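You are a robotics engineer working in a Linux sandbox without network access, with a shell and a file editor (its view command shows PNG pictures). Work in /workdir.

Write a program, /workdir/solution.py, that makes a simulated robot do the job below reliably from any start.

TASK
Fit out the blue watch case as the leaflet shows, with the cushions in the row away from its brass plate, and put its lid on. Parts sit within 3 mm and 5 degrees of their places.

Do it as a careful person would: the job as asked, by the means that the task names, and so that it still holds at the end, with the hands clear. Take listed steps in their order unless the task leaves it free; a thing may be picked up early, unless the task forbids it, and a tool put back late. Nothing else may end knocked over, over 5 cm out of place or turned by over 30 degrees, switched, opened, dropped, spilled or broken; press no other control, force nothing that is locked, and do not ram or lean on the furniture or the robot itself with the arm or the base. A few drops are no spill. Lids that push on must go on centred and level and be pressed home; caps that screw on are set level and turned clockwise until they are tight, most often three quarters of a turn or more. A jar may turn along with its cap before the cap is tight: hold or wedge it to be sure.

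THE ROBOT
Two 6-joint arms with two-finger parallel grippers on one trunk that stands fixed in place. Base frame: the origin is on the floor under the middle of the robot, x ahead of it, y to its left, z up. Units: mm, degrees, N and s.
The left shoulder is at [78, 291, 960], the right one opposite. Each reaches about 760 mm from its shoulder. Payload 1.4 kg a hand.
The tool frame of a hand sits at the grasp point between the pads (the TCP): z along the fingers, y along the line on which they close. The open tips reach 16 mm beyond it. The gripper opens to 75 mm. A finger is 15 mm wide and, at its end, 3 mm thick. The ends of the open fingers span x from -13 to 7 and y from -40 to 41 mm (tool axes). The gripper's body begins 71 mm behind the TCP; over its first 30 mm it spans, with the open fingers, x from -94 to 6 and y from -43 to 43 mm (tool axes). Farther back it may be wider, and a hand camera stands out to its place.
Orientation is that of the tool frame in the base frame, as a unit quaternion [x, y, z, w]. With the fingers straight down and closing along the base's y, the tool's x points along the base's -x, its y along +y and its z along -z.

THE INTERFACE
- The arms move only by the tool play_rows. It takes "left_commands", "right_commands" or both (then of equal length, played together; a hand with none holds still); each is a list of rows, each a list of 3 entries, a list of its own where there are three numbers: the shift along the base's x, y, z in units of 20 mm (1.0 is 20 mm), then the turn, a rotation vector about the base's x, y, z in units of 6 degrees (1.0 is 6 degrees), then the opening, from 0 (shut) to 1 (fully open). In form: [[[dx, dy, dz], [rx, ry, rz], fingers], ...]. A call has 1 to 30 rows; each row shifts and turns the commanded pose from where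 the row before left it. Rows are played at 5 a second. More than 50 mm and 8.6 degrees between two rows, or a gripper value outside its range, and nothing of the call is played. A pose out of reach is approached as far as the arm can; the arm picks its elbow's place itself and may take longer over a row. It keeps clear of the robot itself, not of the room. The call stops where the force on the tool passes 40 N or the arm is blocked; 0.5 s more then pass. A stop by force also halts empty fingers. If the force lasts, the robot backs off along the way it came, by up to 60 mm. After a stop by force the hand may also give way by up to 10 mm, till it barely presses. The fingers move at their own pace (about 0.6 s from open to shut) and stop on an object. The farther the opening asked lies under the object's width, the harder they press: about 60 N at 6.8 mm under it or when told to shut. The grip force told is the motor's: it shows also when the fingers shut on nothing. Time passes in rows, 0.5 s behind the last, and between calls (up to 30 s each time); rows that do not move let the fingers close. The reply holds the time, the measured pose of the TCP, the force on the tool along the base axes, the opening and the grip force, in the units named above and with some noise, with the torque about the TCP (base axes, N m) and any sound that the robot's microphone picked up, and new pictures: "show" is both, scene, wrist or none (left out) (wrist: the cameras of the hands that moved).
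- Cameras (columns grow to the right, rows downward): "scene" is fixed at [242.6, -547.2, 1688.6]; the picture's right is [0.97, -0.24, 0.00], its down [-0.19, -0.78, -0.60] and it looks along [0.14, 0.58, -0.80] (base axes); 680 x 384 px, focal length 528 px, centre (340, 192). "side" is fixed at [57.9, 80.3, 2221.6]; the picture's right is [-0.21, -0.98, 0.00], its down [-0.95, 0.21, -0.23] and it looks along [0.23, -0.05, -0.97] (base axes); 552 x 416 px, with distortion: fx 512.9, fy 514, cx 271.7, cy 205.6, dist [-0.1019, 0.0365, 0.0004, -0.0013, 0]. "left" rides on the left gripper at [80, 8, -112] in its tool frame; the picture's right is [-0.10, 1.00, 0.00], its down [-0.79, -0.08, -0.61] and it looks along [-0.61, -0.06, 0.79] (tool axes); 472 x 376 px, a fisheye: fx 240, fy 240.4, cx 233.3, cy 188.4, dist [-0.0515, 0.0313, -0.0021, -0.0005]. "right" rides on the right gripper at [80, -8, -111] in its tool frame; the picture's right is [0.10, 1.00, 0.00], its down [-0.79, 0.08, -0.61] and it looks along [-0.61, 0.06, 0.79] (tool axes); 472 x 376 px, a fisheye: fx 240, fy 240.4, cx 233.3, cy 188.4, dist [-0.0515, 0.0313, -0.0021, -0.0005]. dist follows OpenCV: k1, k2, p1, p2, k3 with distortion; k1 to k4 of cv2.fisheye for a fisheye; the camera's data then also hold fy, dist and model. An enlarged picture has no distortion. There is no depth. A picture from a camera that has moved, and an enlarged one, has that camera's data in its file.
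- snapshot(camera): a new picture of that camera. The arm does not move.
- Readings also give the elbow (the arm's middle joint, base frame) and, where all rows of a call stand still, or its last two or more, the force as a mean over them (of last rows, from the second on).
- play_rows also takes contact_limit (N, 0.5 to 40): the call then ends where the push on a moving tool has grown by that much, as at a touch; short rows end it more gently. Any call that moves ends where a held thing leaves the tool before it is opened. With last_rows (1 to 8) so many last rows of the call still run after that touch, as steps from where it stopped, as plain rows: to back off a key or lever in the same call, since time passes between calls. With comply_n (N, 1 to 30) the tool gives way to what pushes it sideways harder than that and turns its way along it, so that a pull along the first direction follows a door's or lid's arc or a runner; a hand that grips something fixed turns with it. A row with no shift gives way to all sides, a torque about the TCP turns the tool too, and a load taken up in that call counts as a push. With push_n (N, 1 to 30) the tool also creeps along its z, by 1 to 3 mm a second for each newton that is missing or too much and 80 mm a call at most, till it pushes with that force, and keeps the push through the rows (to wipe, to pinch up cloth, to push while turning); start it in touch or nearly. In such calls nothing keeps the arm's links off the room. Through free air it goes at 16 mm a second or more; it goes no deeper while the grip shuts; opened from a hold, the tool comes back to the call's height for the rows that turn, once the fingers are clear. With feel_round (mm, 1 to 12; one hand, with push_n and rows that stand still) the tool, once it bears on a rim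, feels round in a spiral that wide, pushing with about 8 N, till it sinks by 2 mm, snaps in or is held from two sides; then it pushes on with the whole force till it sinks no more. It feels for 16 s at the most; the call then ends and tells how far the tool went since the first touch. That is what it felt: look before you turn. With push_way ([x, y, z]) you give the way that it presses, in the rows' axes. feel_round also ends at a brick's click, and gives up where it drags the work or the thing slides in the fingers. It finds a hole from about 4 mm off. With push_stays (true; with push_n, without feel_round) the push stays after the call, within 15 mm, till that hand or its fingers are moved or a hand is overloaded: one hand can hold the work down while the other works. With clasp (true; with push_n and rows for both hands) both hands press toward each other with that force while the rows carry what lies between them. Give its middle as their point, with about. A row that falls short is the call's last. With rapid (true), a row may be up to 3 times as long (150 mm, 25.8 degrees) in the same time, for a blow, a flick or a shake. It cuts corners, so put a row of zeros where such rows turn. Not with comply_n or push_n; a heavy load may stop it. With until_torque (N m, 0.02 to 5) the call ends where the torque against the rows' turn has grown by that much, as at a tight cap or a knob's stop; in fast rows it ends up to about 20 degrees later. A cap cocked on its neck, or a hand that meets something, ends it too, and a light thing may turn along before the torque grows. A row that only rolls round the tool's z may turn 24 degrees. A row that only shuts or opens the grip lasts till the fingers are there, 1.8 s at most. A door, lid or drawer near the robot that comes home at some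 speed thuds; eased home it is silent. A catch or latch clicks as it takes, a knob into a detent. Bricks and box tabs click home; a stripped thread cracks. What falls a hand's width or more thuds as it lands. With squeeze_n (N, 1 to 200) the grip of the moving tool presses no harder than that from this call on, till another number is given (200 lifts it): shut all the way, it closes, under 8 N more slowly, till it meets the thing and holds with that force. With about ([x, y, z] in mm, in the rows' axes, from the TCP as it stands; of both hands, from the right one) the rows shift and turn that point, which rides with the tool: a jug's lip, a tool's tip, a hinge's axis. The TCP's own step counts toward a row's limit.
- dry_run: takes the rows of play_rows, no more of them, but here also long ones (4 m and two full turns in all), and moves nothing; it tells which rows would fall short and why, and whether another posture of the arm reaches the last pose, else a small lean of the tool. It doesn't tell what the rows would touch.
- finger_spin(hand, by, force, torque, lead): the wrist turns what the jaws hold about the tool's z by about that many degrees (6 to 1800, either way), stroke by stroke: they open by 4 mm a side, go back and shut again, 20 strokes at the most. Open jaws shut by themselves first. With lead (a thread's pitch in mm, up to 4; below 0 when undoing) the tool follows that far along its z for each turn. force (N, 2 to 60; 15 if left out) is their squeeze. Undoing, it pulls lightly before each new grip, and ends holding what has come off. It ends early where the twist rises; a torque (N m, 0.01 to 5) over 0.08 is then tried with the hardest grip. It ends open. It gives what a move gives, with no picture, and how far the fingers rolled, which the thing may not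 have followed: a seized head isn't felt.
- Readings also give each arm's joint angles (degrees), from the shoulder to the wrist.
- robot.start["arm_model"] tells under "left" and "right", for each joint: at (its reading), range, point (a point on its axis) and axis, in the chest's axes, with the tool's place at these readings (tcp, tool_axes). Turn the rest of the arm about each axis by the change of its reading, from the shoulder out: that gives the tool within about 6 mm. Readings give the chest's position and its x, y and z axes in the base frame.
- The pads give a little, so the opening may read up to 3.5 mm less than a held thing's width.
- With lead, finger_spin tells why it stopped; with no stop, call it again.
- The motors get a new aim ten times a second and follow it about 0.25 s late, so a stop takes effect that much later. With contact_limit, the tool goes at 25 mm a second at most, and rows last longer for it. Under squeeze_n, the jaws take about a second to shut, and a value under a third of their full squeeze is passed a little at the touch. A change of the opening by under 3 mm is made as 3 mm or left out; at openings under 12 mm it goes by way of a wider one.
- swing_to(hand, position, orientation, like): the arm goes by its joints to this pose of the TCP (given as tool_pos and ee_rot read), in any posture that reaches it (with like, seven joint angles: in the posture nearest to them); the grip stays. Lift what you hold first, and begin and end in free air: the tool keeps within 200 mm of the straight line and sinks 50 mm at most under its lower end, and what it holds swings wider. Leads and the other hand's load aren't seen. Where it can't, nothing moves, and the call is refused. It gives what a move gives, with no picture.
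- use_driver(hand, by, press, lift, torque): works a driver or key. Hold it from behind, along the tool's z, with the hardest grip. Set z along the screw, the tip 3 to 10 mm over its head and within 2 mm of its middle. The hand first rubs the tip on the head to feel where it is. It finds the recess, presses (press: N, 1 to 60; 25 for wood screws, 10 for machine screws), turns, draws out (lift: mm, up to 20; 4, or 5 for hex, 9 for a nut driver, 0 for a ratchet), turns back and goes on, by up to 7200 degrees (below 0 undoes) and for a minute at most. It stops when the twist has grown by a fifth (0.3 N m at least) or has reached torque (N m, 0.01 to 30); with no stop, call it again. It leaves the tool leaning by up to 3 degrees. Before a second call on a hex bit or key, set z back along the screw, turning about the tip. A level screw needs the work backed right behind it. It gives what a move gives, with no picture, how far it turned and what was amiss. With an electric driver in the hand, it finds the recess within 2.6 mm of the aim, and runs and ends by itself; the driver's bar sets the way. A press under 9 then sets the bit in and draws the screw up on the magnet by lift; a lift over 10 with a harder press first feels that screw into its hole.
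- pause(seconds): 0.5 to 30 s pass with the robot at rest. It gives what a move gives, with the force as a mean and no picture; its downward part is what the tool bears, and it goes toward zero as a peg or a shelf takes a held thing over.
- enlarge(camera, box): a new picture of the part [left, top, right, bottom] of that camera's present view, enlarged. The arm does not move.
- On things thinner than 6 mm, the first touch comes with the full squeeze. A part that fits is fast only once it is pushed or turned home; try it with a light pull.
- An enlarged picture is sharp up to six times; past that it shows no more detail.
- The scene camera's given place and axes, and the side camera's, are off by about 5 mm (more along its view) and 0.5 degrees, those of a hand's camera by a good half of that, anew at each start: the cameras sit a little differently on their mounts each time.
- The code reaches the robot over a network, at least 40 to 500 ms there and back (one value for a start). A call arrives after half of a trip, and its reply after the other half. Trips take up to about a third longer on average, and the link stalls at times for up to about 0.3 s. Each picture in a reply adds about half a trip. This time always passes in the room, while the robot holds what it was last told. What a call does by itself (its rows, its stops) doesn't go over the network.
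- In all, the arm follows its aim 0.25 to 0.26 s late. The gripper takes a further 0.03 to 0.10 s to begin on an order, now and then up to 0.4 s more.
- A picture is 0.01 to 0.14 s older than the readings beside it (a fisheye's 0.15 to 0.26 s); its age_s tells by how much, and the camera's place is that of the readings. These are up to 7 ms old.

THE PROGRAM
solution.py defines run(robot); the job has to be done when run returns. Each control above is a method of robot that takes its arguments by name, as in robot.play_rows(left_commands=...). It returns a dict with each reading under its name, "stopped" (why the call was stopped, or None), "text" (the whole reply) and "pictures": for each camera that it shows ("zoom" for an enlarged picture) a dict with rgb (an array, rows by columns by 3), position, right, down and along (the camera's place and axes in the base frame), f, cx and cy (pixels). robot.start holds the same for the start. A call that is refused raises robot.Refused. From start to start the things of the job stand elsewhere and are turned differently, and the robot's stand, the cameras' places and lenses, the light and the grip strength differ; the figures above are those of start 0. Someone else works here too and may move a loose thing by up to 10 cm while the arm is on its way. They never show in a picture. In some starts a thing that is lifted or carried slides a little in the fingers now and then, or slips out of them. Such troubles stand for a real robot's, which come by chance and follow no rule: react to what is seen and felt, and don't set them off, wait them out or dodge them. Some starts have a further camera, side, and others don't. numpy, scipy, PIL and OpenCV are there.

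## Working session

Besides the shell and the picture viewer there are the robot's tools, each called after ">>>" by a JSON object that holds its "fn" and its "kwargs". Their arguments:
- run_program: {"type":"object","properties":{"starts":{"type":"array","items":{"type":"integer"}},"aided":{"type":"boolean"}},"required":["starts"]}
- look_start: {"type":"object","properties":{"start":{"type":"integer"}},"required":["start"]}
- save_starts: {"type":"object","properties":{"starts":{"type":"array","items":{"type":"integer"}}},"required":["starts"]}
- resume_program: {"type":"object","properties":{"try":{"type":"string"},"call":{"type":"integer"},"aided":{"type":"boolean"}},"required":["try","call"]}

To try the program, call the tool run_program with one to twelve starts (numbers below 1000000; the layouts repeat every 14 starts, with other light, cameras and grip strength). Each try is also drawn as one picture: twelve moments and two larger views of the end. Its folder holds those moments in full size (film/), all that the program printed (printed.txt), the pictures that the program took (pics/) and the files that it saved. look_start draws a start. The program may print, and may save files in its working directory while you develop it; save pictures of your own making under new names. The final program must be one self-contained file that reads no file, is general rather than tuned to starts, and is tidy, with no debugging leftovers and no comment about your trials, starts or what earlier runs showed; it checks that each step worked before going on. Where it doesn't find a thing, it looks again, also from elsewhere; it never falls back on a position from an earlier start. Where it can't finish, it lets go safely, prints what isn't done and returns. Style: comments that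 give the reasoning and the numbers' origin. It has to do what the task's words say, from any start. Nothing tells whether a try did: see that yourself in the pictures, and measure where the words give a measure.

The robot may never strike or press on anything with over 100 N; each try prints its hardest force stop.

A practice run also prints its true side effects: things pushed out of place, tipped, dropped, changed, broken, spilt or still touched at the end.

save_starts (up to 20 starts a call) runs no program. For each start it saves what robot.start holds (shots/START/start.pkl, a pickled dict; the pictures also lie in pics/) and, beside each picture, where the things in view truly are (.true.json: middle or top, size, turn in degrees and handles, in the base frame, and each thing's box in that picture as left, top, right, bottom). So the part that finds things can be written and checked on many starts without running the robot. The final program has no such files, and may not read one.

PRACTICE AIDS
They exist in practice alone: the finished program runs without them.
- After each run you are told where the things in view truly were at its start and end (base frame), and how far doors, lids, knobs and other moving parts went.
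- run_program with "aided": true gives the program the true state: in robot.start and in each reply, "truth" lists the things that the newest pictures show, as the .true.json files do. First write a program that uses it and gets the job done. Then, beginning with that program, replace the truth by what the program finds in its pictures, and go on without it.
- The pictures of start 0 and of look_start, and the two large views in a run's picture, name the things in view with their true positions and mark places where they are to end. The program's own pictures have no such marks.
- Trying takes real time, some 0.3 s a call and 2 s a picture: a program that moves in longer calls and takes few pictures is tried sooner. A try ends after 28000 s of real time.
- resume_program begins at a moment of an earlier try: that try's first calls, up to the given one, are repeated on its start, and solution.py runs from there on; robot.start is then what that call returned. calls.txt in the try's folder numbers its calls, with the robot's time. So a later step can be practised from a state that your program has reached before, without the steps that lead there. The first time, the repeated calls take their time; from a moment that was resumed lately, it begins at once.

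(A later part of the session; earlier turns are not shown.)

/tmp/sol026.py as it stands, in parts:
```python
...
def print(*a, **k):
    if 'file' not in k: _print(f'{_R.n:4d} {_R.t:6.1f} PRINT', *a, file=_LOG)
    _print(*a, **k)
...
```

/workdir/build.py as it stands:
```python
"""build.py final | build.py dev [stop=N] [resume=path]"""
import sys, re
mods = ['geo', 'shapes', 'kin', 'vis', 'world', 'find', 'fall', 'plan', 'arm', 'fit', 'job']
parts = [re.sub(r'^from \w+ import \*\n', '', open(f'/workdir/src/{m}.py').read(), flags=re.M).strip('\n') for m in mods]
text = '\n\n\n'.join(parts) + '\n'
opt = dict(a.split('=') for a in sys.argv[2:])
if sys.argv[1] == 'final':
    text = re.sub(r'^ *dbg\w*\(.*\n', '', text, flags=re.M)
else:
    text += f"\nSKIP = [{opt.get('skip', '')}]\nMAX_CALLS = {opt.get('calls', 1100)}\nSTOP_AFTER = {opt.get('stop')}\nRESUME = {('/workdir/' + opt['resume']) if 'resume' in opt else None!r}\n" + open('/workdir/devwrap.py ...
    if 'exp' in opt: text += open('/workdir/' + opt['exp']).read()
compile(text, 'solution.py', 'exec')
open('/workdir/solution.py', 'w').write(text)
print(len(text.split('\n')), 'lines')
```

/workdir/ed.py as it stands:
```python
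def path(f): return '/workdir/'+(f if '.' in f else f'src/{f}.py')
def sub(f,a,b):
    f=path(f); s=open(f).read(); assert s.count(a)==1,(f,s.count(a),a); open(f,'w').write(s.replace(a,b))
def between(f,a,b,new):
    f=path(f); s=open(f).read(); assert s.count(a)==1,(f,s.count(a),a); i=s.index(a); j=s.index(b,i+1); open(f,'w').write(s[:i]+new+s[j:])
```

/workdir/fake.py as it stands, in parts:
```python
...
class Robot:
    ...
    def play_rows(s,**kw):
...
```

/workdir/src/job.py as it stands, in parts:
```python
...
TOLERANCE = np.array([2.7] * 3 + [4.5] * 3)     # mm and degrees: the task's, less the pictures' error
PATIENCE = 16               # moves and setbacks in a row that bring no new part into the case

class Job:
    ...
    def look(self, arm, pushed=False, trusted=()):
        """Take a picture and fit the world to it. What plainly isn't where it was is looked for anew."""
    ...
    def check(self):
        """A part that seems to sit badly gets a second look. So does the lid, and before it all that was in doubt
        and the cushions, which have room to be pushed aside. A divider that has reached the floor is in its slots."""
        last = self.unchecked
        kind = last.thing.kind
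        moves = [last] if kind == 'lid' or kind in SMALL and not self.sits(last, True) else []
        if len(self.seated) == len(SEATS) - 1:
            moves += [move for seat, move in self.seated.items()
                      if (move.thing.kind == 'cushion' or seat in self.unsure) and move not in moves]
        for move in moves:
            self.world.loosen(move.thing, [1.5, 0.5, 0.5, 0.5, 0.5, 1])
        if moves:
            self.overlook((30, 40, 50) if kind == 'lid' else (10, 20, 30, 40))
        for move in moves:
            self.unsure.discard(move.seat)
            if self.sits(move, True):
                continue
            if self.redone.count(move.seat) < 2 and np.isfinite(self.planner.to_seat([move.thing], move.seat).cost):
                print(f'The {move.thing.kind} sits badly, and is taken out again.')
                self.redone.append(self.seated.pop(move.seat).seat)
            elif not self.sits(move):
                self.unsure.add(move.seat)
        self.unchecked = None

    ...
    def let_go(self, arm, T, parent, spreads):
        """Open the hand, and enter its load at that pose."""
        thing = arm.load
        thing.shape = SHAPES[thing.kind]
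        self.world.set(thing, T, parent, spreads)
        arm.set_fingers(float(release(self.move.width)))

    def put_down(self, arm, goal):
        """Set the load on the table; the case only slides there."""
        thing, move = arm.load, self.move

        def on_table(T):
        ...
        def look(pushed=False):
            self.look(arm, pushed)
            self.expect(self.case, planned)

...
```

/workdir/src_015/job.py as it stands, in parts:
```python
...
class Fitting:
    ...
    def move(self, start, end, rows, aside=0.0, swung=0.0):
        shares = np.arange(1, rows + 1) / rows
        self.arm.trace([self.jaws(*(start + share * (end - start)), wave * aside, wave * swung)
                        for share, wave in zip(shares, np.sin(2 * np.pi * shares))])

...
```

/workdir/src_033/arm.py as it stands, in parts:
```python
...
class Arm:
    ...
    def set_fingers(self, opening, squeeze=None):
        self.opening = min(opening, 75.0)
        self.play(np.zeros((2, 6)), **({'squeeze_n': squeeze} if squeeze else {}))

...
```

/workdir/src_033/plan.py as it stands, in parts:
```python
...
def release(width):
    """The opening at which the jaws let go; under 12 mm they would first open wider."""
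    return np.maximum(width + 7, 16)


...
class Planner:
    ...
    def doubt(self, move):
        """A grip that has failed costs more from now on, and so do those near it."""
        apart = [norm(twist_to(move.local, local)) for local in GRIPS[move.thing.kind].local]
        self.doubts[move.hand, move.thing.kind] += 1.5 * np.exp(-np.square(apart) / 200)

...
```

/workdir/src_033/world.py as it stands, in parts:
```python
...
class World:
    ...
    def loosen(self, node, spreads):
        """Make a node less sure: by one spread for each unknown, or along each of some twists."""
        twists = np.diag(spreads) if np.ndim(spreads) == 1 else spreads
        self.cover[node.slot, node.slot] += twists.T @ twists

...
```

View /workdir/v/d414.png

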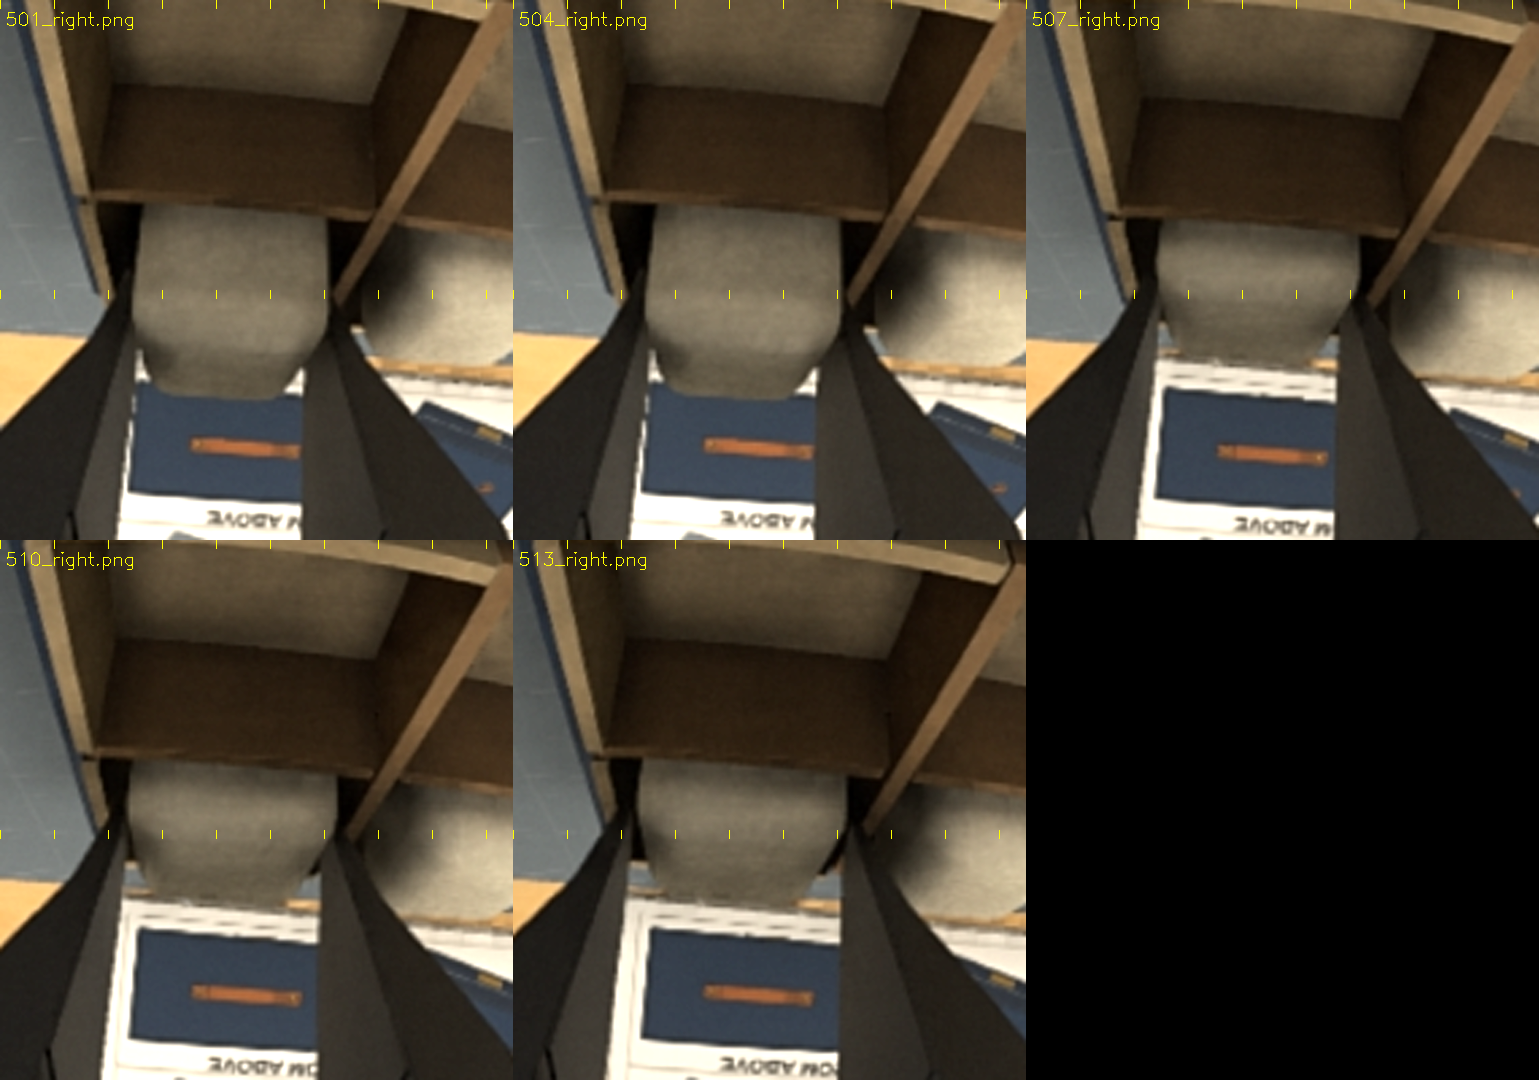

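```bash
cd /workdir; cat > solution.py <<'E'
def run(robot):
    r = robot.play_rows(right_commands=[[[0, 0, 0], [0, 0, 0], 51 / 75]] * 2)
    print(r['right_finger_gap'], r['right_gripper_force'], r['right_tool_pos'])
E
```

```text
(no output)
```

>>> {"fn": "resume_program", "kwargs": {"try": "033_start414", "call": 447}}

```text
start 414: the program ran to its end; ended at 788 s after 1 calls; force stops 0; side effects: case shell is still touched; picture: runs/038_start414/film.png
truly, at the start (base frame, mm): watch case middle [609.0, 54.0, 758.0], turned -80.0 degrees; long divider middle [457.0, 58.0, 762.0], turned -92.0 degrees; short divider middle [425.0, 59.0, 762.0], turned -92.0 degrees; short divider middle [393.0, 60.0, 762.0], turned -92.0 degrees; short divider middle [361.0, 61.0, 762.0], turned -92.0 degrees; watch cushion middle [473.0, -309.0, 761.0], turned 87.0 degrees; watch cushion middle [550.0, -177.0, 761.0], turned 27.0 degrees; watch cushion middle [556.0, -326.0, 761.0], turned -91.0 degrees; watch cushion middle [711.0, -294.0, 761.0], turned 75.0 degrees; ring roll middle [483.0, -158.0, 760.0], turned -4.0 degrees; ring roll middle [390.0, -89.0, 760.0], turned 46.0 degrees; ring roll middle [720.0, -192.0, 760.0], turned 58.0 degrees; cufflink pad middle [385.0, -288.0, 760.0], turned 64.0 degrees; stud coffer middle [408.0, -202.0, 761.0], turned -92.0 degrees; case lid middle [531.0, 355.0, 767.0], turned 131.0 degrees; thumb nut middle [450.0, 525.0, 747.0], turned -90.0 degrees
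truly, at the end (base frame, mm): watch case middle [549.0, 63.0, 758.0], turned -91.0 degrees; long divider middle [550.0, 63.0, 760.0], turned -91.0 degrees; short divider middle [551.0, 123.0, 760.0], turned -2.0 degrees; short divider middle [550.0, 62.0, 760.0], turned -1.0 degrees; short divider middle [548.0, 3.0, 760.0], turned -1.0 degrees; watch cushion middle [582.0, 152.0, 767.0], turned -90.0 degrees; watch cushion middle [579.0, 32.0, 767.0], turned 88.0 degrees; watch cushion middle [580.0, 90.0, 767.0], turned 88.0 degrees; watch cushion middle [577.0, -30.0, 767.0], turned 90.0 degrees; ring roll middle [483.0, -158.0, 760.0], turned -4.0 degrees; ring roll middle [390.0, -89.0, 760.0], turned 46.0 degrees; ring roll middle [720.0, -192.0, 760.0], turned 58.0 degrees; cufflink pad middle [385.0, -288.0, 760.0], turned 64.0 degrees; stud coffer middle [408.0, -202.0, 761.0], turned -92.0 degrees; case lid middle [531.0, 355.0, 767.0], turned 131.0 degrees; divider holder middle [406.0, 59.0, 749.0], turned -93.0 degrees
51.1 0.0 [570.1, -26.6, 790.3]
```

```bash
cd /workdir; cat runs/037_start414/calls.txt | tail -14; grep -il "left the tool" runs/037_start414/* 2>/dev/null; cat > /tmp/e5.py <<'E'
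from ed import *
sub('job', """        self.world.set(thing, T, parent, spreads)
        arm.set_fingers(float(release(self.move.width)))
""", """        self.world.set(thing, T, parent, spreads)
        if thing.kind == 'cushion' and parent:
            # Let go at once, the foam springs up to 3 mm aside. Where the pads just touch it, it slides straight down.
            arm.set_fingers(self.move.width - 1.5)
            arm.set_fingers(self.move.width + 2)
        arm.set_fingers(float(release(self.move.width)))
""")
sub('job', """        \"\"\"A part that seems to sit badly gets a second look. So does the lid, and before it all that was in doubt
        and the cushions, which have room to be pushed aside. A divider that has reached the floor is in its slots.\"\"\"
""", """        \"\"\"A part that seems to sit badly gets a second look, and so does the lid. The reviews take in the cushions,
        which have room to stray, and all that was in doubt. A divider that has reached the floor is in its slots.\"\"\"
""")
sub('job', """        if len(self.seated) == len(SEATS) - 1:
            moves +=""", """        if len(self.seated) in REVIEWS:
            moves +=""")
sub('job', """        for move in moves:
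            self.world.loosen(move.thing, [1.5, 0.5, 0.5, 0.5, 0.5, 1])
""", """        for move in moves:
            if move.seat in self.unsure:    # it is judged afresh: the middle roll sets a leaning one upright
                move.thing.local = move.goal
            self.world.loosen(move.thing, [1.5, 0.5, 0.5, 0.5, 0.5, 1])
""")
sub('job', """PATIENCE = 16 """, """REVIEWS = (8, 13)           # parts that are in: all the cushions, while they are easy to get at, and all but the lid
PATIENCE = 16 """)
E
python3 /tmp/e5.py; python3 build.py dev; awk 'length>120' src/*.py; (time python3 fake.py 4) 2>&1 | tail -8; grep -c . /tmp/fake4/dbg.txt; grep "seated\|PRINT" /tmp/fake4/dbg.txt | tail -22 | cut -c1-100
```

```text
447 786.3 s play_rows
448 786.4 s snapshot
449 787.8 s play_rows
450 788.9 s pause
451 789.1 s snapshot
452 790.4 s play_rows
453 791.6 s pause
454 791.8 s snapshot
455 793.1 s play_rows
456 794.2 s pause
457 794.4 s snapshot
458 796.0 s play_rows
459 797.1 s pause
460 797.3 s snapshot
2342 lines
    dbg('search', thing.kind, len(shots), len(fits), share, *(() if T is None else (apply(T, shape.centre), T[2, :3] * 10)))
The case is fitted out and its lid is on.

real	1m24.268s
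user	2m21.762s
sys	0m1.057s
449
 232  294.4   seated cushion [ 0.5  1.   0.1 -0.1 -0.2 -0.4] 0.97 39.01
 289  370.3   seated cushion [-0.8  0.6  0.1 -0.1 -0.1 -0.8] 1.0 34.95
 346  441.6   seated cushion [-0.9  0.5 -0.1  0.1 -0.3 -0.3] 1.0 31.36
 402  516.6   seated cushion [-1.   0.1 -0.2 -0.2 -0.2  0.1] 0.99 31.6
 405  519.0   seated cushion [ 0.7  1.2  0.1 -0.  -0.  -0.2] 0.91 32.3
 405  519.0   seated cushion [-0.6  0.9 -0.2  0.1  0.2 -0.8] 0.99 32.5
 405  519.0   seated cushion [-1.   0.4 -0.1  0.  -0.  -0.3] 0.98 34.64
 405  519.0   seated cushion [-1.1  0.2 -0.3 -0.2  0.  -0.1] 1.0 24.87
 446  571.3   seated roll [-0.6  0.2  0.3 -0.2 -0.4 -0.3] 0.98 46.24
 490  628.1   seated roll [ 0.7  0.8  0.1  0.   0.3 -0.2] 1.0 44.61
 546  702.5   seated roll [-0.3  0.3  0.2 -0.  -0.1  0.2] 0.89 23.12
 588  756.9   seated pad [-0.6  0.7  0.   0.1 -0.2  0.2] 0.99 67.28
 630  813.5   seated coffer [-0.6  0.1  0.5 -0.2 -0.4  0.1] 0.89 41.57
 633  815.9   seated cushion [ 0.9  1.2 -0.1 -0.2 -0.2 -0.1] 0.91 30.78
 633  815.9   seated cushion [-0.8  0.8 -0.1  0.1  0.1 -1. ] 1.0 32.05
 633  815.9   seated cushion [-1.   0.4 -0.2  0.  -0.1 -0.4] 0.98 33.81
 633  815.9   seated cushion [-1.4  0.2 -0.2 -0.2  0.1 -0.1] 0.93 25.64
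 677  873.2   seated lid [ 1.3  1.1  0.2  0.1 -0.1  0.1] 0.96 201.63
 678  876.1 PRINT The case is fitted out and its lid is on.
```

```bash
cd /workdir; python3 build.py final; cp solution.py final_039.txt; python3 build.py dev calls=1600; cp -r src src_039
```

```text
2218 lines
2342 lines
```

>>> {"fn": "run_program", "kwargs": {"starts": [424,425,426,427,428,429,430,431,432,433,434,435]}}

```text
start 424: the program ran to its end; ended at 1253 s after 750 calls; force stops 0; side effects: none; picture: runs/039_start424/film.png
truly, at the start (base frame, mm): watch case middle [521.0, 208.0, 758.0], turned -101.0 degrees; long divider middle [367.0, 223.0, 762.0], turned -96.0 degrees; short divider middle [335.0, 226.0, 762.0], turned -96.0 degrees; short divider middle [303.0, 230.0, 762.0], turned -96.0 degrees; short divider middle [272.0, 233.0, 762.0], turned -96.0 degrees; watch cushion middle [472.0, -166.0, 761.0], turned 14.0 degrees; watch cushion middle [308.0, -23.0, 761.0], turned 1.0 degrees; watch cushion middle [580.0, -147.0, 761.0], turned -15.0 degrees; watch cushion middle [702.0, -46.0, 761.0], turned 158.0 degrees; ring roll middle [295.0, 68.0, 760.0], turned -151.0 degrees; ring roll middle [565.0, 13.0, 760.0], turned 92.0 degrees; ring roll middle [578.0, -59.0, 760.0], turned -11.0 degrees; cufflink pad middle [431.0, 17.0, 760.0], turned -13.0 degrees; stud coffer middle [432.0, -73.0, 761.0], turned -74.0 degrees; case lid middle [450.0, 498.0, 767.0], turned 151.0 degrees; divider holder middle [319.0, 228.0, 749.0], turned -96.0 degrees
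truly, at the end (base frame, mm): watch case middle [517.0, 212.0, 758.0], turned -102.0 degrees; long divider middle [519.0, 212.0, 760.0], turned -102.0 degrees; short divider middle [530.0, 271.0, 760.0], turned 168.0 degrees; short divider middle [518.0, 212.0, 760.0], turned 168.0 degrees; short divider middle [506.0, 153.0, 760.0], turned 168.0 degrees; watch cushion middle [554.0, 235.0, 767.0], turned 80.0 degrees; watch cushion middle [566.0, 295.0, 767.0], turned 79.0 degrees; watch cushion middle [541.0, 177.0, 767.0], turned 78.0 degrees; watch cushion middle [530.0, 117.0, 767.0], turned 77.0 degrees; ring roll middle [510.0, 325.0, 766.0], turned -101.0 degrees; ring roll middle [503.0, 288.0, 766.0], turned 78.0 degrees; ring roll middle [506.0, 307.0, 766.0], turned 79.0 degrees; cufflink pad middle [495.0, 247.0, 766.0], turned -12.0 degrees; stud coffer middle [471.0, 131.0, 767.0], turned -12.0 degrees; case lid middle [519.0, 212.0, 796.0], turned 78.0 degrees; divider holder middle [317.0, 228.0, 749.0], turned -96.0 degrees
Setback: the cushion has been moved.
The case is fitted out and its lid is on.

start 425: the program ran to its end; ended at 1235 s after 760 calls; force stops 0; side effects: none; picture: runs/039_start425/film.png
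truly, at the start (base frame, mm): watch case middle [593.0, 111.0, 758.0], turned -89.0 degrees; long divider middle [483.0, 108.0, 762.0], turned -96.0 degrees; short divider middle [451.0, 112.0, 762.0], turned -96.0 degrees; short divider middle [419.0, 115.0, 762.0], turned -96.0 degrees; short divider middle [387.0, 118.0, 762.0], turned -96.0 degrees; watch cushion middle [546.0, -62.0, 761.0], turned -9.0 degrees; watch cushion middle [463.0, -127.0, 761.0], turned -143.0 degrees; watch cushion middle [675.0, -96.0, 761.0], turned 152.0 degrees; watch cushion middle [673.0, -191.0, 761.0], turned 176.0 degrees; ring roll middle [410.0, -247.0, 760.0], turned -41.0 degrees; ring roll middle [535.0, -138.0, 760.0], turned -13.0 degrees; ring roll middle [651.0, -268.0, 760.0], turned -65.0 degrees; cufflink pad middle [413.0, -40.0, 760.0], turned -153.0 degrees; stud coffer middle [491.0, -230.0, 761.0], turned 148.0 degrees; case lid middle [541.0, 409.0, 767.0], turned 29.0 degrees; divider holder middle [435.0, 113.0, 749.0], turned -96.0 degrees
truly, at the end (base frame, mm): watch case middle [579.0, 151.0, 758.0], turned -89.0 degrees; long divider middle [580.0, 151.0, 760.0], turned -89.0 degrees; short divider middle [578.0, 211.0, 760.0], turned 1.0 degrees; short divider middle [579.0, 151.0, 760.0], turned 1.0 degrees; short divider middle [580.0, 91.0, 760.0], turned 1.0 degrees; watch cushion middle [609.0, 182.0, 767.0], turned -89.0 degrees; watch cushion middle [607.0, 241.0, 767.0], turned -89.0 degrees; watch cushion middle [611.0, 60.0, 767.0], turned -89.0 degrees; watch cushion middle [610.0, 120.0, 767.0], turned -90.0 degrees; ring roll middle [548.0, 259.0, 766.0], turned -88.0 degrees; ring roll middle [548.0, 222.0, 766.0], turned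 -89.0 degrees; ring roll middle [547.0, 240.0, 766.0], turned -89.0 degrees; cufflink pad middle [550.0, 181.0, 766.0], turned -179.0 degrees; stud coffer middle [552.0, 61.0, 767.0], turned -179.0 degrees; case lid middle [580.0, 150.0, 796.0], turned -89.0 degrees; thumb nut middle [450.0, 575.0, 747.0], turned -90.0 degrees
The case is fitted out and its lid is on.

start 426: the program ran to its end; ended at 1449 s after 835 calls; force stops 0; side effects: none; picture: runs/039_start426/film.png
truly, at the start (base frame, mm): watch case middle [547.0, 129.0, 758.0], turned -84.0 degrees; long divider middle [436.0, 110.0, 762.0], turned -90.0 degrees; short divider middle [404.0, 110.0, 762.0], turned -90.0 degrees; short divider middle [372.0, 110.0, 762.0], turned -90.0 degrees; short divider middle [340.0, 110.0, 762.0], turned -90.0 degrees; watch cushion middle [610.0, -63.0, 761.0], turned 179.0 degrees; watch cushion middle [519.0, -120.0, 761.0], turned -51.0 degrees; watch cushion middle [629.0, -135.0, 761.0], turned 71.0 degrees; watch cushion middle [607.0, -227.0, 761.0], turned -78.0 degrees; ring roll middle [401.0, -19.0, 760.0], turned -5.0 degrees; ring roll middle [454.0, -226.0, 760.0], turned -94.0 degrees; ring roll middle [344.0, -166.0, 760.0], turned -100.0 degrees; cufflink pad middle [338.0, -240.0, 760.0], turned 177.0 degrees; stud coffer middle [428.0, -108.0, 761.0], turned 5.0 degrees; case lid middle [461.0, 379.0, 767.0], turned -13.0 degrees; divider holder middle [388.0, 110.0, 749.0], turned -90.0 degrees
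truly, at the end (base frame, mm): watch case middle [526.0, 140.0, 758.0], turned -85.0 degrees; long divider middle [526.0, 140.0, 760.0], turned -85.0 degrees; short divider middle [521.0, 200.0, 760.0], turned 5.0 degrees; short divider middle [527.0, 140.0, 773.0], turned 5.0 degrees; short divider middle [531.0, 80.0, 760.0], turned 5.0 degrees; watch cushion middle [558.0, 113.0, 767.0], turned -85.0 degrees; watch cushion middle [548.0, 233.0, 767.0], turned 95.0 degrees; watch cushion middle [564.0, 53.0, 767.0], turned -84.0 degrees; watch cushion middle [554.0, 173.0, 767.0], turned 95.0 degrees; ring roll middle [487.0, 246.0, 766.0], turned 95.0 degrees; ring roll middle [488.0, 226.0, 766.0], turned 95.0 degrees; ring roll middle [490.0, 208.0, 766.0], turned -85.0 degrees; cufflink pad middle [494.0, 168.0, 766.0], turned -175.0 degrees; stud coffer middle [504.0, 48.0, 767.0], turned 95.0 degrees; case lid middle [528.0, 139.0, 798.0], turned -85.0 degrees; thumb nut middle [400.0, 575.0, 747.0], turned -90.0 degrees
The cushion sits badly, and is taken out again.
The case is fitted out and its lid is on.

start 427: the program ran to its end; ended at 1204 s after 737 calls; force stops 0; side effects: none; picture: runs/039_start427/film.png
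truly, at the start (base frame, mm): watch case middle [590.0, 19.0, 758.0], turned -86.0 degrees; long divider middle [444.0, -8.0, 762.0], turned -67.0 degrees; short divider middle [415.0, -20.0, 762.0], turned -67.0 degrees; short divider middle [385.0, -33.0, 762.0], turned -67.0 degrees; short divider middle [356.0, -45.0, 762.0], turned -67.0 degrees; watch cushion middle [729.0, -311.0, 761.0], turned 102.0 degrees; watch cushion middle [650.0, -271.0, 761.0], turned -4.0 degrees; watch cushion middle [653.0, -195.0, 761.0], turned -107.0 degrees; watch cushion middle [489.0, -362.0, 761.0], turned 34.0 degrees; ring roll middle [357.0, -277.0, 760.0], turned -32.0 degrees; ring roll middle [567.0, -252.0, 760.0], turned -101.0 degrees; ring roll middle [367.0, -168.0, 760.0], turned -177.0 degrees; cufflink pad middle [461.0, -180.0, 760.0], turned 69.0 degrees; stud coffer middle [373.0, -360.0, 761.0], turned 157.0 degrees; case lid middle [470.0, 307.0, 767.0], turned -54.0 degrees; divider holder middle [400.0, -27.0, 749.0], turned -67.0 degrees
truly, at the end (base frame, mm): watch case middle [545.0, 10.0, 758.0], turned -69.0 degrees; long divider middle [546.0, 10.0, 760.0], turned -69.0 degrees; short divider middle [524.0, 66.0, 760.0], turned 21.0 degrees; short divider middle [546.0, 10.0, 760.0], turned -159.0 degrees; short divider middle [567.0, -46.0, 760.0], turned -159.0 degrees; watch cushion middle [605.0, -63.0, 767.0], turned 112.0 degrees; watch cushion middle [584.0, -7.0, 767.0], turned -69.0 degrees; watch cushion middle [562.0, 49.0, 767.0], turned -68.0 degrees; watch cushion middle [541.0, 105.0, 767.0], turned 111.0 degrees; ring roll middle [492.0, 66.0, 766.0], turned -69.0 degrees; ring roll middle [486.0, 84.0, 766.0], turned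 -69.0 degrees; ring roll middle [479.0, 101.0, 766.0], turned -69.0 degrees; cufflink pad middle [507.0, 28.0, 766.0], turned 21.0 degrees; stud coffer middle [551.0, -85.0, 767.0], turned 111.0 degrees; case lid middle [546.0, 10.0, 796.0], turned -69.0 degrees; thumb nut middle [400.0, 475.0, 747.0], turned -90.0 degrees
Setback: stopped in row 5 (right hand): the held thing left the tool; the commanded pose is now the measured one.
The coffer has slipped out of the hand.
The case is fitted out and its lid is on.

start 428: the program ran to its end; ended at 1763 s after 1008 calls; force stops 0; side effects: none; picture: runs/039_start428/film.png
truly, at the start (base frame, mm): watch case middle [609.0, 54.0, 758.0], turned -80.0 degrees; long divider middle [457.0, 58.0, 762.0], turned -92.0 degrees; short divider middle [425.0, 59.0, 762.0], turned -92.0 degrees; short divider middle [393.0, 60.0, 762.0], turned -92.0 degrees; short divider middle [361.0, 61.0, 762.0], turned -92.0 degrees; watch cushion middle [473.0, -309.0, 761.0], turned 87.0 degrees; watch cushion middle [550.0, -177.0, 761.0], turned 27.0 degrees; watch cushion middle [556.0, -326.0, 761.0], turned -91.0 degrees; watch cushion middle [711.0, -294.0, 761.0], turned 75.0 degrees; ring roll middle [483.0, -158.0, 760.0], turned -4.0 degrees; ring roll middle [390.0, -89.0, 760.0], turned 46.0 degrees; ring roll middle [720.0, -192.0, 760.0], turned 58.0 degrees; cufflink pad middle [385.0, -288.0, 760.0], turned 64.0 degrees; stud coffer middle [408.0, -202.0, 761.0], turned -92.0 degrees; case lid middle [531.0, 355.0, 767.0], turned 131.0 degrees; thumb nut middle [450.0, 525.0, 747.0], turned -90.0 degrees
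truly, at the end (base frame, mm): watch case middle [546.0, 45.0, 758.0], turned -94.0 degrees; long divider middle [548.0, 45.0, 760.0], turned -94.0 degrees; short divider middle [551.0, 105.0, 760.0], turned -4.0 degrees; short divider middle [547.0, 45.0, 760.0], turned -4.0 degrees; short divider middle [543.0, -15.0, 760.0], turned 176.0 degrees; watch cushion middle [583.0, 134.0, 767.0], turned -94.0 degrees; watch cushion middle [575.0, 13.0, 767.0], turned 86.0 degrees; watch cushion middle [579.0, 73.0, 767.0], turned 85.0 degrees; watch cushion middle [571.0, -46.0, 767.0], turned 86.0 degrees; ring roll middle [522.0, 118.0, 766.0], turned 86.0 degrees; ring roll middle [524.0, 156.0, 766.0], turned 86.0 degrees; ring roll middle [522.0, 138.0, 766.0], turned -94.0 degrees; cufflink pad middle [520.0, 77.0, 766.0], turned -4.0 degrees; stud coffer middle [394.0, -197.0, 761.0], turned 128.0 degrees; case lid middle [531.0, 355.0, 767.0], turned 131.0 degrees; thumb nut middle [450.0, 525.0, 747.0], turned -90.0 degrees
Setback: the coffer has been moved.
Setback: the coffer is not where it was.
Setback: the coffer is not where it was.
Setback: the coffer is not where it was.
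Setback: the coffer is not where it was.
Setback: the coffer is not where it was.
Setback: the coffer is not where it was.
Setback: the coffer is not where it was.
Setback: the coffer is not where it was.
Setback: the coffer is not where it was.
Setback: the coffer is not where it was.
Setback: the coffer is not where it was.
Setback: the coffer is not where it was.
Setback: the coffer is not where it was.
Setback: the coffer is not where it was.
Setback: the coffer is not where it was.
Not in place: coffer, lid.

start 429: the program ran to its end; ended at 1411 s after 724 calls; force stops 0; side effects: none; picture: runs/039_start429/film.png
truly, at the start (base frame, mm): watch case middle [569.0, 21.0, 758.0], turned -94.0 degrees; long divider middle [423.0, 56.0, 762.0], turned -103.0 degrees; short divider middle [392.0, 63.0, 762.0], turned -103.0 degrees; short divider middle [361.0, 71.0, 762.0], turned -103.0 degrees; short divider middle [329.0, 78.0, 762.0], turned -103.0 degrees; watch cushion middle [479.0, -155.0, 761.0], turned -82.0 degrees; watch cushion middle [370.0, -341.0, 761.0], turned 172.0 degrees; watch cushion middle [621.0, -164.0, 761.0], turned 144.0 degrees; watch cushion middle [568.0, -253.0, 761.0], turned -85.0 degrees; ring roll middle [375.0, -182.0, 760.0], turned -78.0 degrees; ring roll middle [564.0, -346.0, 760.0], turned -30.0 degrees; ring roll middle [664.0, -342.0, 760.0], turned 129.0 degrees; cufflink pad middle [336.0, -96.0, 760.0], turned 18.0 degrees; stud coffer middle [370.0, -247.0, 761.0], turned -14.0 degrees; case lid middle [485.0, 311.0, 767.0], turned 21.0 degrees; thumb nut middle [400.0, 475.0, 747.0], turned -90.0 degrees
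truly, at the end (base frame, mm): watch case middle [522.0, 33.0, 758.0], turned -94.0 degrees; long divider middle [523.0, 33.0, 760.0], turned -94.0 degrees; short divider middle [527.0, 94.0, 760.0], turned -4.0 degrees; short divider middle [522.0, 33.0, 760.0], turned -4.0 degrees; short divider middle [518.0, -26.0, 760.0], turned 176.0 degrees; watch cushion middle [559.0, 121.0, 767.0], turned -94.0 degrees; watch cushion middle [554.0, 61.0, 767.0], turned -94.0 degrees; watch cushion middle [550.0, 0.0, 767.0], turned 87.0 degrees; watch cushion middle [546.0, -59.0, 767.0], turned -94.0 degrees; ring roll middle [500.0, 144.0, 766.0], turned -94.0 degrees; ring roll middle [498.0, 107.0, 766.0], turned -94.0 degrees; ring roll middle [498.0, 125.0, 766.0], turned 85.0 degrees; cufflink pad middle [495.0, 66.0, 766.0], turned -4.0 degrees; stud coffer middle [486.0, -55.0, 767.0], turned -94.0 degrees; case lid middle [523.0, 33.0, 796.0], turned -94.0 degrees; bearing cap middle [400.0, 605.0, 746.0], turned -90.0 degrees
The case is fitted out and its lid is on.

start 430: the program ran to its end; ended at 1387 s after 755 calls; force stops 0; side effects: none; picture: runs/039_start430/film.png
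truly, at the start (base frame, mm): watch case middle [569.0, 110.0, 758.0], turned -91.0 degrees; long divider middle [436.0, 110.0, 762.0], turned -90.0 degrees; short divider middle [404.0, 110.0, 762.0], turned -90.0 degrees; short divider middle [372.0, 110.0, 762.0], turned -90.0 degrees; short divider middle [340.0, 110.0, 762.0], turned -90.0 degrees; watch cushion middle [553.0, -68.0, 761.0], turned -75.0 degrees; watch cushion middle [606.0, -261.0, 761.0], turned 53.0 degrees; watch cushion middle [625.0, -147.0, 761.0], turned 129.0 degrees; watch cushion middle [372.0, -252.0, 761.0], turned 74.0 degrees; ring roll middle [420.0, -135.0, 760.0], turned -68.0 degrees; ring roll middle [332.0, -67.0, 760.0], turned 116.0 degrees; ring roll middle [431.0, -60.0, 760.0], turned -144.0 degrees; cufflink pad middle [348.0, 229.0, 760.0], turned 121.0 degrees; stud coffer middle [501.0, -148.0, 761.0], turned -176.0 degrees; case lid middle [435.0, 377.0, 767.0], turned -10.0 degrees; thumb nut middle [400.0, 575.0, 747.0], turned -90.0 degrees
truly, at the end (base frame, mm): watch case middle [534.0, 142.0, 758.0], turned -90.0 degrees; long divider middle [535.0, 142.0, 760.0], turned -90.0 degrees; short divider middle [535.0, 203.0, 760.0], turned 0.0 degrees; short divider middle [535.0, 142.0, 760.0], turned 0.0 degrees; short divider middle [535.0, 83.0, 760.0], turned 0.0 degrees; watch cushion middle [565.0, 173.0, 767.0], turned 90.0 degrees; watch cushion middle [565.0, 112.0, 767.0], turned -90.0 degrees; watch cushion middle [565.0, 53.0, 767.0], turned 89.0 degrees; watch cushion middle [565.0, 232.0, 767.0], turned 89.0 degrees; ring roll middle [506.0, 233.0, 766.0], turned -90.0 degrees; ring roll middle [504.0, 251.0, 766.0], turned -90.0 degrees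; ring roll middle [506.0, 214.0, 766.0], turned -90.0 degrees; cufflink pad middle [505.0, 173.0, 766.0], turned 0.0 degrees; stud coffer middle [504.0, 53.0, 767.0], turned -180.0 degrees; case lid middle [536.0, 142.0, 796.0], turned -90.0 degrees; guide deck middle [550.0, 605.0, 748.0], turned 0.0 degrees
The case is fitted out and its lid is on.

start 431: the program ran to its end; ended at 1791 s after 955 calls; force stops 0; side effects: none; picture: runs/039_start431/film.png
truly, at the start (base frame, mm): watch case middle [669.0, -6.0, 758.0], turned -124.0 degrees; long divider middle [591.0, 122.0, 762.0], turned -131.0 degrees; short divider middle [567.0, 143.0, 762.0], turned -131.0 degrees; short divider middle [543.0, 164.0, 762.0], turned -131.0 degrees; short divider middle [518.0, 185.0, 762.0], turned -131.0 degrees; watch cushion middle [582.0, -173.0, 761.0], turned -128.0 degrees; watch cushion middle [675.0, -351.0, 761.0], turned -26.0 degrees; watch cushion middle [482.0, -156.0, 761.0], turned -98.0 degrees; watch cushion middle [476.0, -343.0, 761.0], turned 124.0 degrees; ring roll middle [349.0, 34.0, 760.0], turned -157.0 degrees; ring roll middle [335.0, -161.0, 760.0], turned 156.0 degrees; ring roll middle [407.0, -84.0, 760.0], turned -72.0 degrees; cufflink pad middle [426.0, 65.0, 760.0], turned -96.0 degrees; stud coffer middle [299.0, -95.0, 761.0], turned 135.0 degrees; case lid middle [792.0, 222.0, 767.0], turned -41.0 degrees
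truly, at the end (base frame, mm): watch case middle [518.0, -159.0, 758.0], turned -111.0 degrees; long divider middle [519.0, -159.0, 760.0], turned -111.0 degrees; short divider middle [540.0, -103.0, 760.0], turned 159.0 degrees; short divider middle [498.0, -215.0, 760.0], turned 159.0 degrees; short divider middle [519.0, -159.0, 760.0], turned 159.0 degrees; watch cushion middle [537.0, -197.0, 767.0], turned -111.0 degrees; watch cushion middle [516.0, -255.0, 767.0], turned -111.0 degrees; watch cushion middle [579.0, -85.0, 767.0], turned -111.0 degrees; watch cushion middle [558.0, -141.0, 767.0], turned -111.0 degrees; ring roll middle [524.0, -65.0, 766.0], turned 69.0 degrees; ring roll middle [529.0, -47.0, 766.0], turned 70.0 degrees; ring roll middle [516.0, -82.0, 766.0], turned -110.0 degrees; cufflink pad middle [502.0, -121.0, 766.0], turned 160.0 degrees; stud coffer middle [459.0, -233.0, 767.0], turned -21.0 degrees; case lid middle [520.0, -159.0, 796.0], turned -111.0 degrees
The cushion sits badly, and is taken out again.
The cushion sits badly, and is taken out again.
The case is fitted out and its lid is on.

start 432: the program ran to its end; ended at 1568 s after 895 calls; force stops 0; side effects: none; picture: runs/039_start432/film.png
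truly, at the start (base frame, mm): watch case middle [610.0, 57.0, 758.0], turned -88.0 degrees; long divider middle [460.0, 60.0, 762.0], turned -90.0 degrees; short divider middle [428.0, 61.0, 762.0], turned -90.0 degrees; short divider middle [396.0, 61.0, 762.0], turned -90.0 degrees; short divider middle [364.0, 61.0, 762.0], turned -90.0 degrees; watch cushion middle [522.0, -262.0, 761.0], turned -1.0 degrees; watch cushion middle [582.0, -151.0, 761.0], turned 51.0 degrees; watch cushion middle [682.0, -293.0, 761.0], turned -133.0 degrees; watch cushion middle [686.0, -176.0, 761.0], turned -4.0 degrees; ring roll middle [461.0, -314.0, 760.0], turned -6.0 degrees; ring roll middle [399.0, -71.0, 760.0], turned -109.0 degrees; ring roll middle [496.0, -206.0, 760.0], turned 99.0 degrees; cufflink pad middle [377.0, -149.0, 760.0], turned -16.0 degrees; stud coffer middle [394.0, -274.0, 761.0], turned 129.0 degrees; case lid middle [465.0, 338.0, 767.0], turned -100.0 degrees; thumb nut middle [450.0, 525.0, 747.0], turned -90.0 degrees
truly, at the end (base frame, mm): watch case middle [553.0, 58.0, 758.0], turned -89.0 degrees; long divider middle [554.0, 58.0, 760.0], turned -89.0 degrees; short divider middle [553.0, 119.0, 760.0], turned 1.0 degrees; short divider middle [553.0, 58.0, 760.0], turned 1.0 degrees; short divider middle [554.0, -1.0, 760.0], turned 1.0 degrees; watch cushion middle [582.0, 149.0, 767.0], turned 91.0 degrees; watch cushion middle [583.0, 89.0, 767.0], turned 91.0 degrees; watch cushion middle [584.0, -31.0, 767.0], turned -89.0 degrees; watch cushion middle [583.0, 29.0, 767.0], turned 90.0 degrees; ring roll middle [523.0, 149.0, 766.0], turned 90.0 degrees; ring roll middle [523.0, 167.0, 766.0], turned -89.0 degrees; ring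 roll middle [523.0, 129.0, 766.0], turned 91.0 degrees; stud coffer middle [524.0, -31.0, 767.0], turned 90.0 degrees; case lid middle [554.0, 58.0, 796.0], turned 91.0 degrees; thumb nut middle [450.0, 525.0, 747.0], turned -90.0 degrees; thumb nut middle [450.0, 585.0, 747.0], turned -90.0 degrees
The lid sits badly, and is taken out again.
The case is fitted out and its lid is on.

start 433: the program ran to its end; ended at 1278 s after 738 calls; force stops 0; side effects: none; picture: runs/039_start433/film.png
truly, at the start (base frame, mm): watch case middle [586.0, 71.0, 758.0], turned -93.0 degrees; long divider middle [464.0, 74.0, 762.0], turned -80.0 degrees; short divider middle [433.0, 69.0, 762.0], turned -80.0 degrees; short divider middle [401.0, 63.0, 762.0], turned -80.0 degrees; short divider middle [370.0, 57.0, 762.0], turned -80.0 degrees; watch cushion middle [675.0, -142.0, 761.0], turned -83.0 degrees; watch cushion middle [532.0, -318.0, 761.0], turned 71.0 degrees; watch cushion middle [401.0, -289.0, 761.0], turned 8.0 degrees; watch cushion middle [608.0, -218.0, 761.0], turned 80.0 degrees; ring roll middle [345.0, 281.0, 760.0], turned 160.0 degrees; ring roll middle [316.0, -239.0, 760.0], turned 53.0 degrees; ring roll middle [374.0, -50.0, 760.0], turned -62.0 degrees; cufflink pad middle [482.0, -141.0, 760.0], turned 3.0 degrees; stud coffer middle [395.0, -157.0, 761.0], turned -38.0 degrees; case lid middle [518.0, 357.0, 767.0], turned -45.0 degrees; divider holder middle [417.0, 66.0, 749.0], turned -80.0 degrees
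truly, at the end (base frame, mm): watch case middle [563.0, 75.0, 758.0], turned -86.0 degrees; long divider middle [564.0, 75.0, 760.0], turned -86.0 degrees; short divider middle [559.0, 135.0, 760.0], turned 4.0 degrees; short divider middle [564.0, 75.0, 760.0], turned 4.0 degrees; short divider middle [568.0, 16.0, 760.0], turned 4.0 degrees; watch cushion middle [600.0, -13.0, 767.0], turned -86.0 degrees; watch cushion middle [587.0, 167.0, 767.0], turned 94.0 degrees; watch cushion middle [596.0, 48.0, 767.0], turned -84.0 degrees; ring roll middle [527.0, 182.0, 766.0], turned 94.0 degrees; ring roll middle [528.0, 163.0, 766.0], turned -86.0 degrees; ring roll middle [529.0, 144.0, 766.0], turned -86.0 degrees; cufflink pad middle [532.0, 104.0, 766.0], turned 4.0 degrees; stud coffer middle [540.0, -16.0, 767.0], turned 4.0 degrees; case lid middle [564.0, 75.0, 796.0], turned -86.0 degrees; thumb nut middle [400.0, 525.0, 747.0], turned -90.0 degrees; thumb nut middle [400.0, 585.0, 747.0], turned -90.0 degrees
The case is fitted out and its lid is on.

start 434: the program ran to its end; ended at 1216 s after 755 calls; force stops 0; side effects: none; picture: runs/039_start434/film.png
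truly, at the start (base frame, mm): watch case middle [537.0, 152.0, 758.0], turned -92.0 degrees; long divider middle [389.0, 127.0, 762.0], turned -108.0 degrees; short divider middle [359.0, 137.0, 762.0], turned -108.0 degrees; short divider middle [328.0, 148.0, 762.0], turned -108.0 degrees; short divider middle [298.0, 158.0, 762.0], turned -108.0 degrees; watch cushion middle [699.0, -118.0, 761.0], turned 28.0 degrees; watch cushion middle [298.0, 22.0, 761.0], turned 45.0 degrees; watch cushion middle [530.0, -23.0, 761.0], turned -89.0 degrees; watch cushion middle [568.0, -117.0, 761.0], turned -81.0 degrees; ring roll middle [479.0, -125.0, 760.0], turned -59.0 degrees; ring roll middle [365.0, -213.0, 760.0], turned 131.0 degrees; ring roll middle [532.0, -224.0, 760.0], turned 67.0 degrees; cufflink pad middle [379.0, -123.0, 760.0], turned -129.0 degrees; stud coffer middle [292.0, -139.0, 761.0], turned -87.0 degrees; case lid middle [423.0, 452.0, 767.0], turned -151.0 degrees; divider holder middle [344.0, 142.0, 749.0], turned -108.0 degrees
truly, at the end (base frame, mm): watch case middle [532.0, 155.0, 758.0], turned -92.0 degrees; long divider middle [533.0, 155.0, 760.0], turned -92.0 degrees; short divider middle [535.0, 216.0, 760.0], turned 178.0 degrees; short divider middle [532.0, 155.0, 760.0], turned 178.0 degrees; short divider middle [530.0, 96.0, 760.0], turned -2.0 degrees; watch cushion middle [559.0, 66.0, 767.0], turned 88.0 degrees; watch cushion middle [565.0, 245.0, 767.0], turned 88.0 degrees; watch cushion middle [563.0, 185.0, 767.0], turned -92.0 degrees; watch cushion middle [561.0, 125.0, 767.0], turned -92.0 degrees; ring roll middle [507.0, 265.0, 766.0], turned 88.0 degrees; ring roll middle [506.0, 228.0, 766.0],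 turned 88.0 degrees; ring roll middle [506.0, 247.0, 766.0], turned -92.0 degrees; cufflink pad middle [504.0, 187.0, 766.0], turned 177.0 degrees; stud coffer middle [499.0, 67.0, 767.0], turned -2.0 degrees; case lid middle [533.0, 155.0, 796.0], turned 88.0 degrees; thumb nut middle [350.0, 625.0, 747.0], turned -90.0 degrees
Setback: the cushion has been moved.
Setback: stopped in row 6 (right hand): the held thing left the tool; the commanded pose is now the measured one.
The roll has slipped out of the hand.
The case is fitted out and its lid is on.

start 435: the program ran to its end; ended at 1790 s after 650 calls; force stops 0; side effects: none; picture: runs/039_start435/film.png
truly, at the start (base frame, mm): watch case middle [555.0, 133.0, 758.0], turned -96.0 degrees; long divider middle [406.0, 95.0, 762.0], turned -91.0 degrees; short divider middle [374.0, 95.0, 762.0], turned -91.0 degrees; short divider middle [343.0, 96.0, 762.0], turned -91.0 degrees; short divider middle [311.0, 96.0, 762.0], turned -91.0 degrees; watch cushion middle [348.0, -244.0, 761.0], turned 7.0 degrees; watch cushion middle [531.0, -88.0, 761.0], turned -9.0 degrees; watch cushion middle [523.0, -169.0, 761.0], turned 166.0 degrees; watch cushion middle [724.0, -149.0, 761.0], turned -91.0 degrees; ring roll middle [665.0, -83.0, 760.0], turned -83.0 degrees; ring roll middle [411.0, -256.0, 760.0], turned 12.0 degrees; ring roll middle [410.0, -141.0, 760.0], turned -6.0 degrees; cufflink pad middle [602.0, -174.0, 760.0], turned 0.0 degrees; stud coffer middle [351.0, -103.0, 761.0], turned -103.0 degrees; case lid middle [535.0, 413.0, 767.0], turned 86.0 degrees; divider holder middle [358.0, 95.0, 749.0], turned -91.0 degrees
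truly, at the end (base frame, mm): watch case middle [491.0, 117.0, 758.0], turned -88.0 degrees; long divider middle [491.0, 117.0, 760.0], turned -88.0 degrees; short divider middle [489.0, 177.0, 760.0], turned 2.0 degrees; short divider middle [491.0, 117.0, 760.0], turned 2.0 degrees; short divider middle [493.0, 57.0, 760.0], turned 2.0 degrees; watch cushion middle [518.0, 209.0, 767.0], turned -87.0 degrees; watch cushion middle [523.0, 89.0, 767.0], turned 91.0 degrees; watch cushion middle [521.0, 149.0, 767.0], turned -88.0 degrees; watch cushion middle [73.0, 169.0, 73.0], turned -29.0 degrees; ring roll middle [665.0, -83.0, 760.0], turned -83.0 degrees; ring roll middle [411.0, -256.0, 760.0], turned 12.0 degrees; ring roll middle [410.0, -141.0, 760.0], turned -6.0 degrees; cufflink pad middle [373.0, -22.0, 760.0], turned -48.0 degrees; stud coffer middle [351.0, -103.0, 761.0], turned -103.0 degrees; case lid middle [535.0, 413.0, 767.0], turned 86.0 degrees; thumb nut middle [400.0, 575.0, 747.0], turned -90.0 degrees
Setback: stopped in row 19 (right hand): the held thing left the tool; the commanded pose is now the measured one.
The cushion has slipped out of the hand.
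Setback: not found: cushion.
Setback: not found: cushion.
Setback: not found: cushion.
Setback: not found: cushion.
Setback: not found: cushion.
Not in place: cushion, roll, roll, roll, pad, coffer, lid.
```

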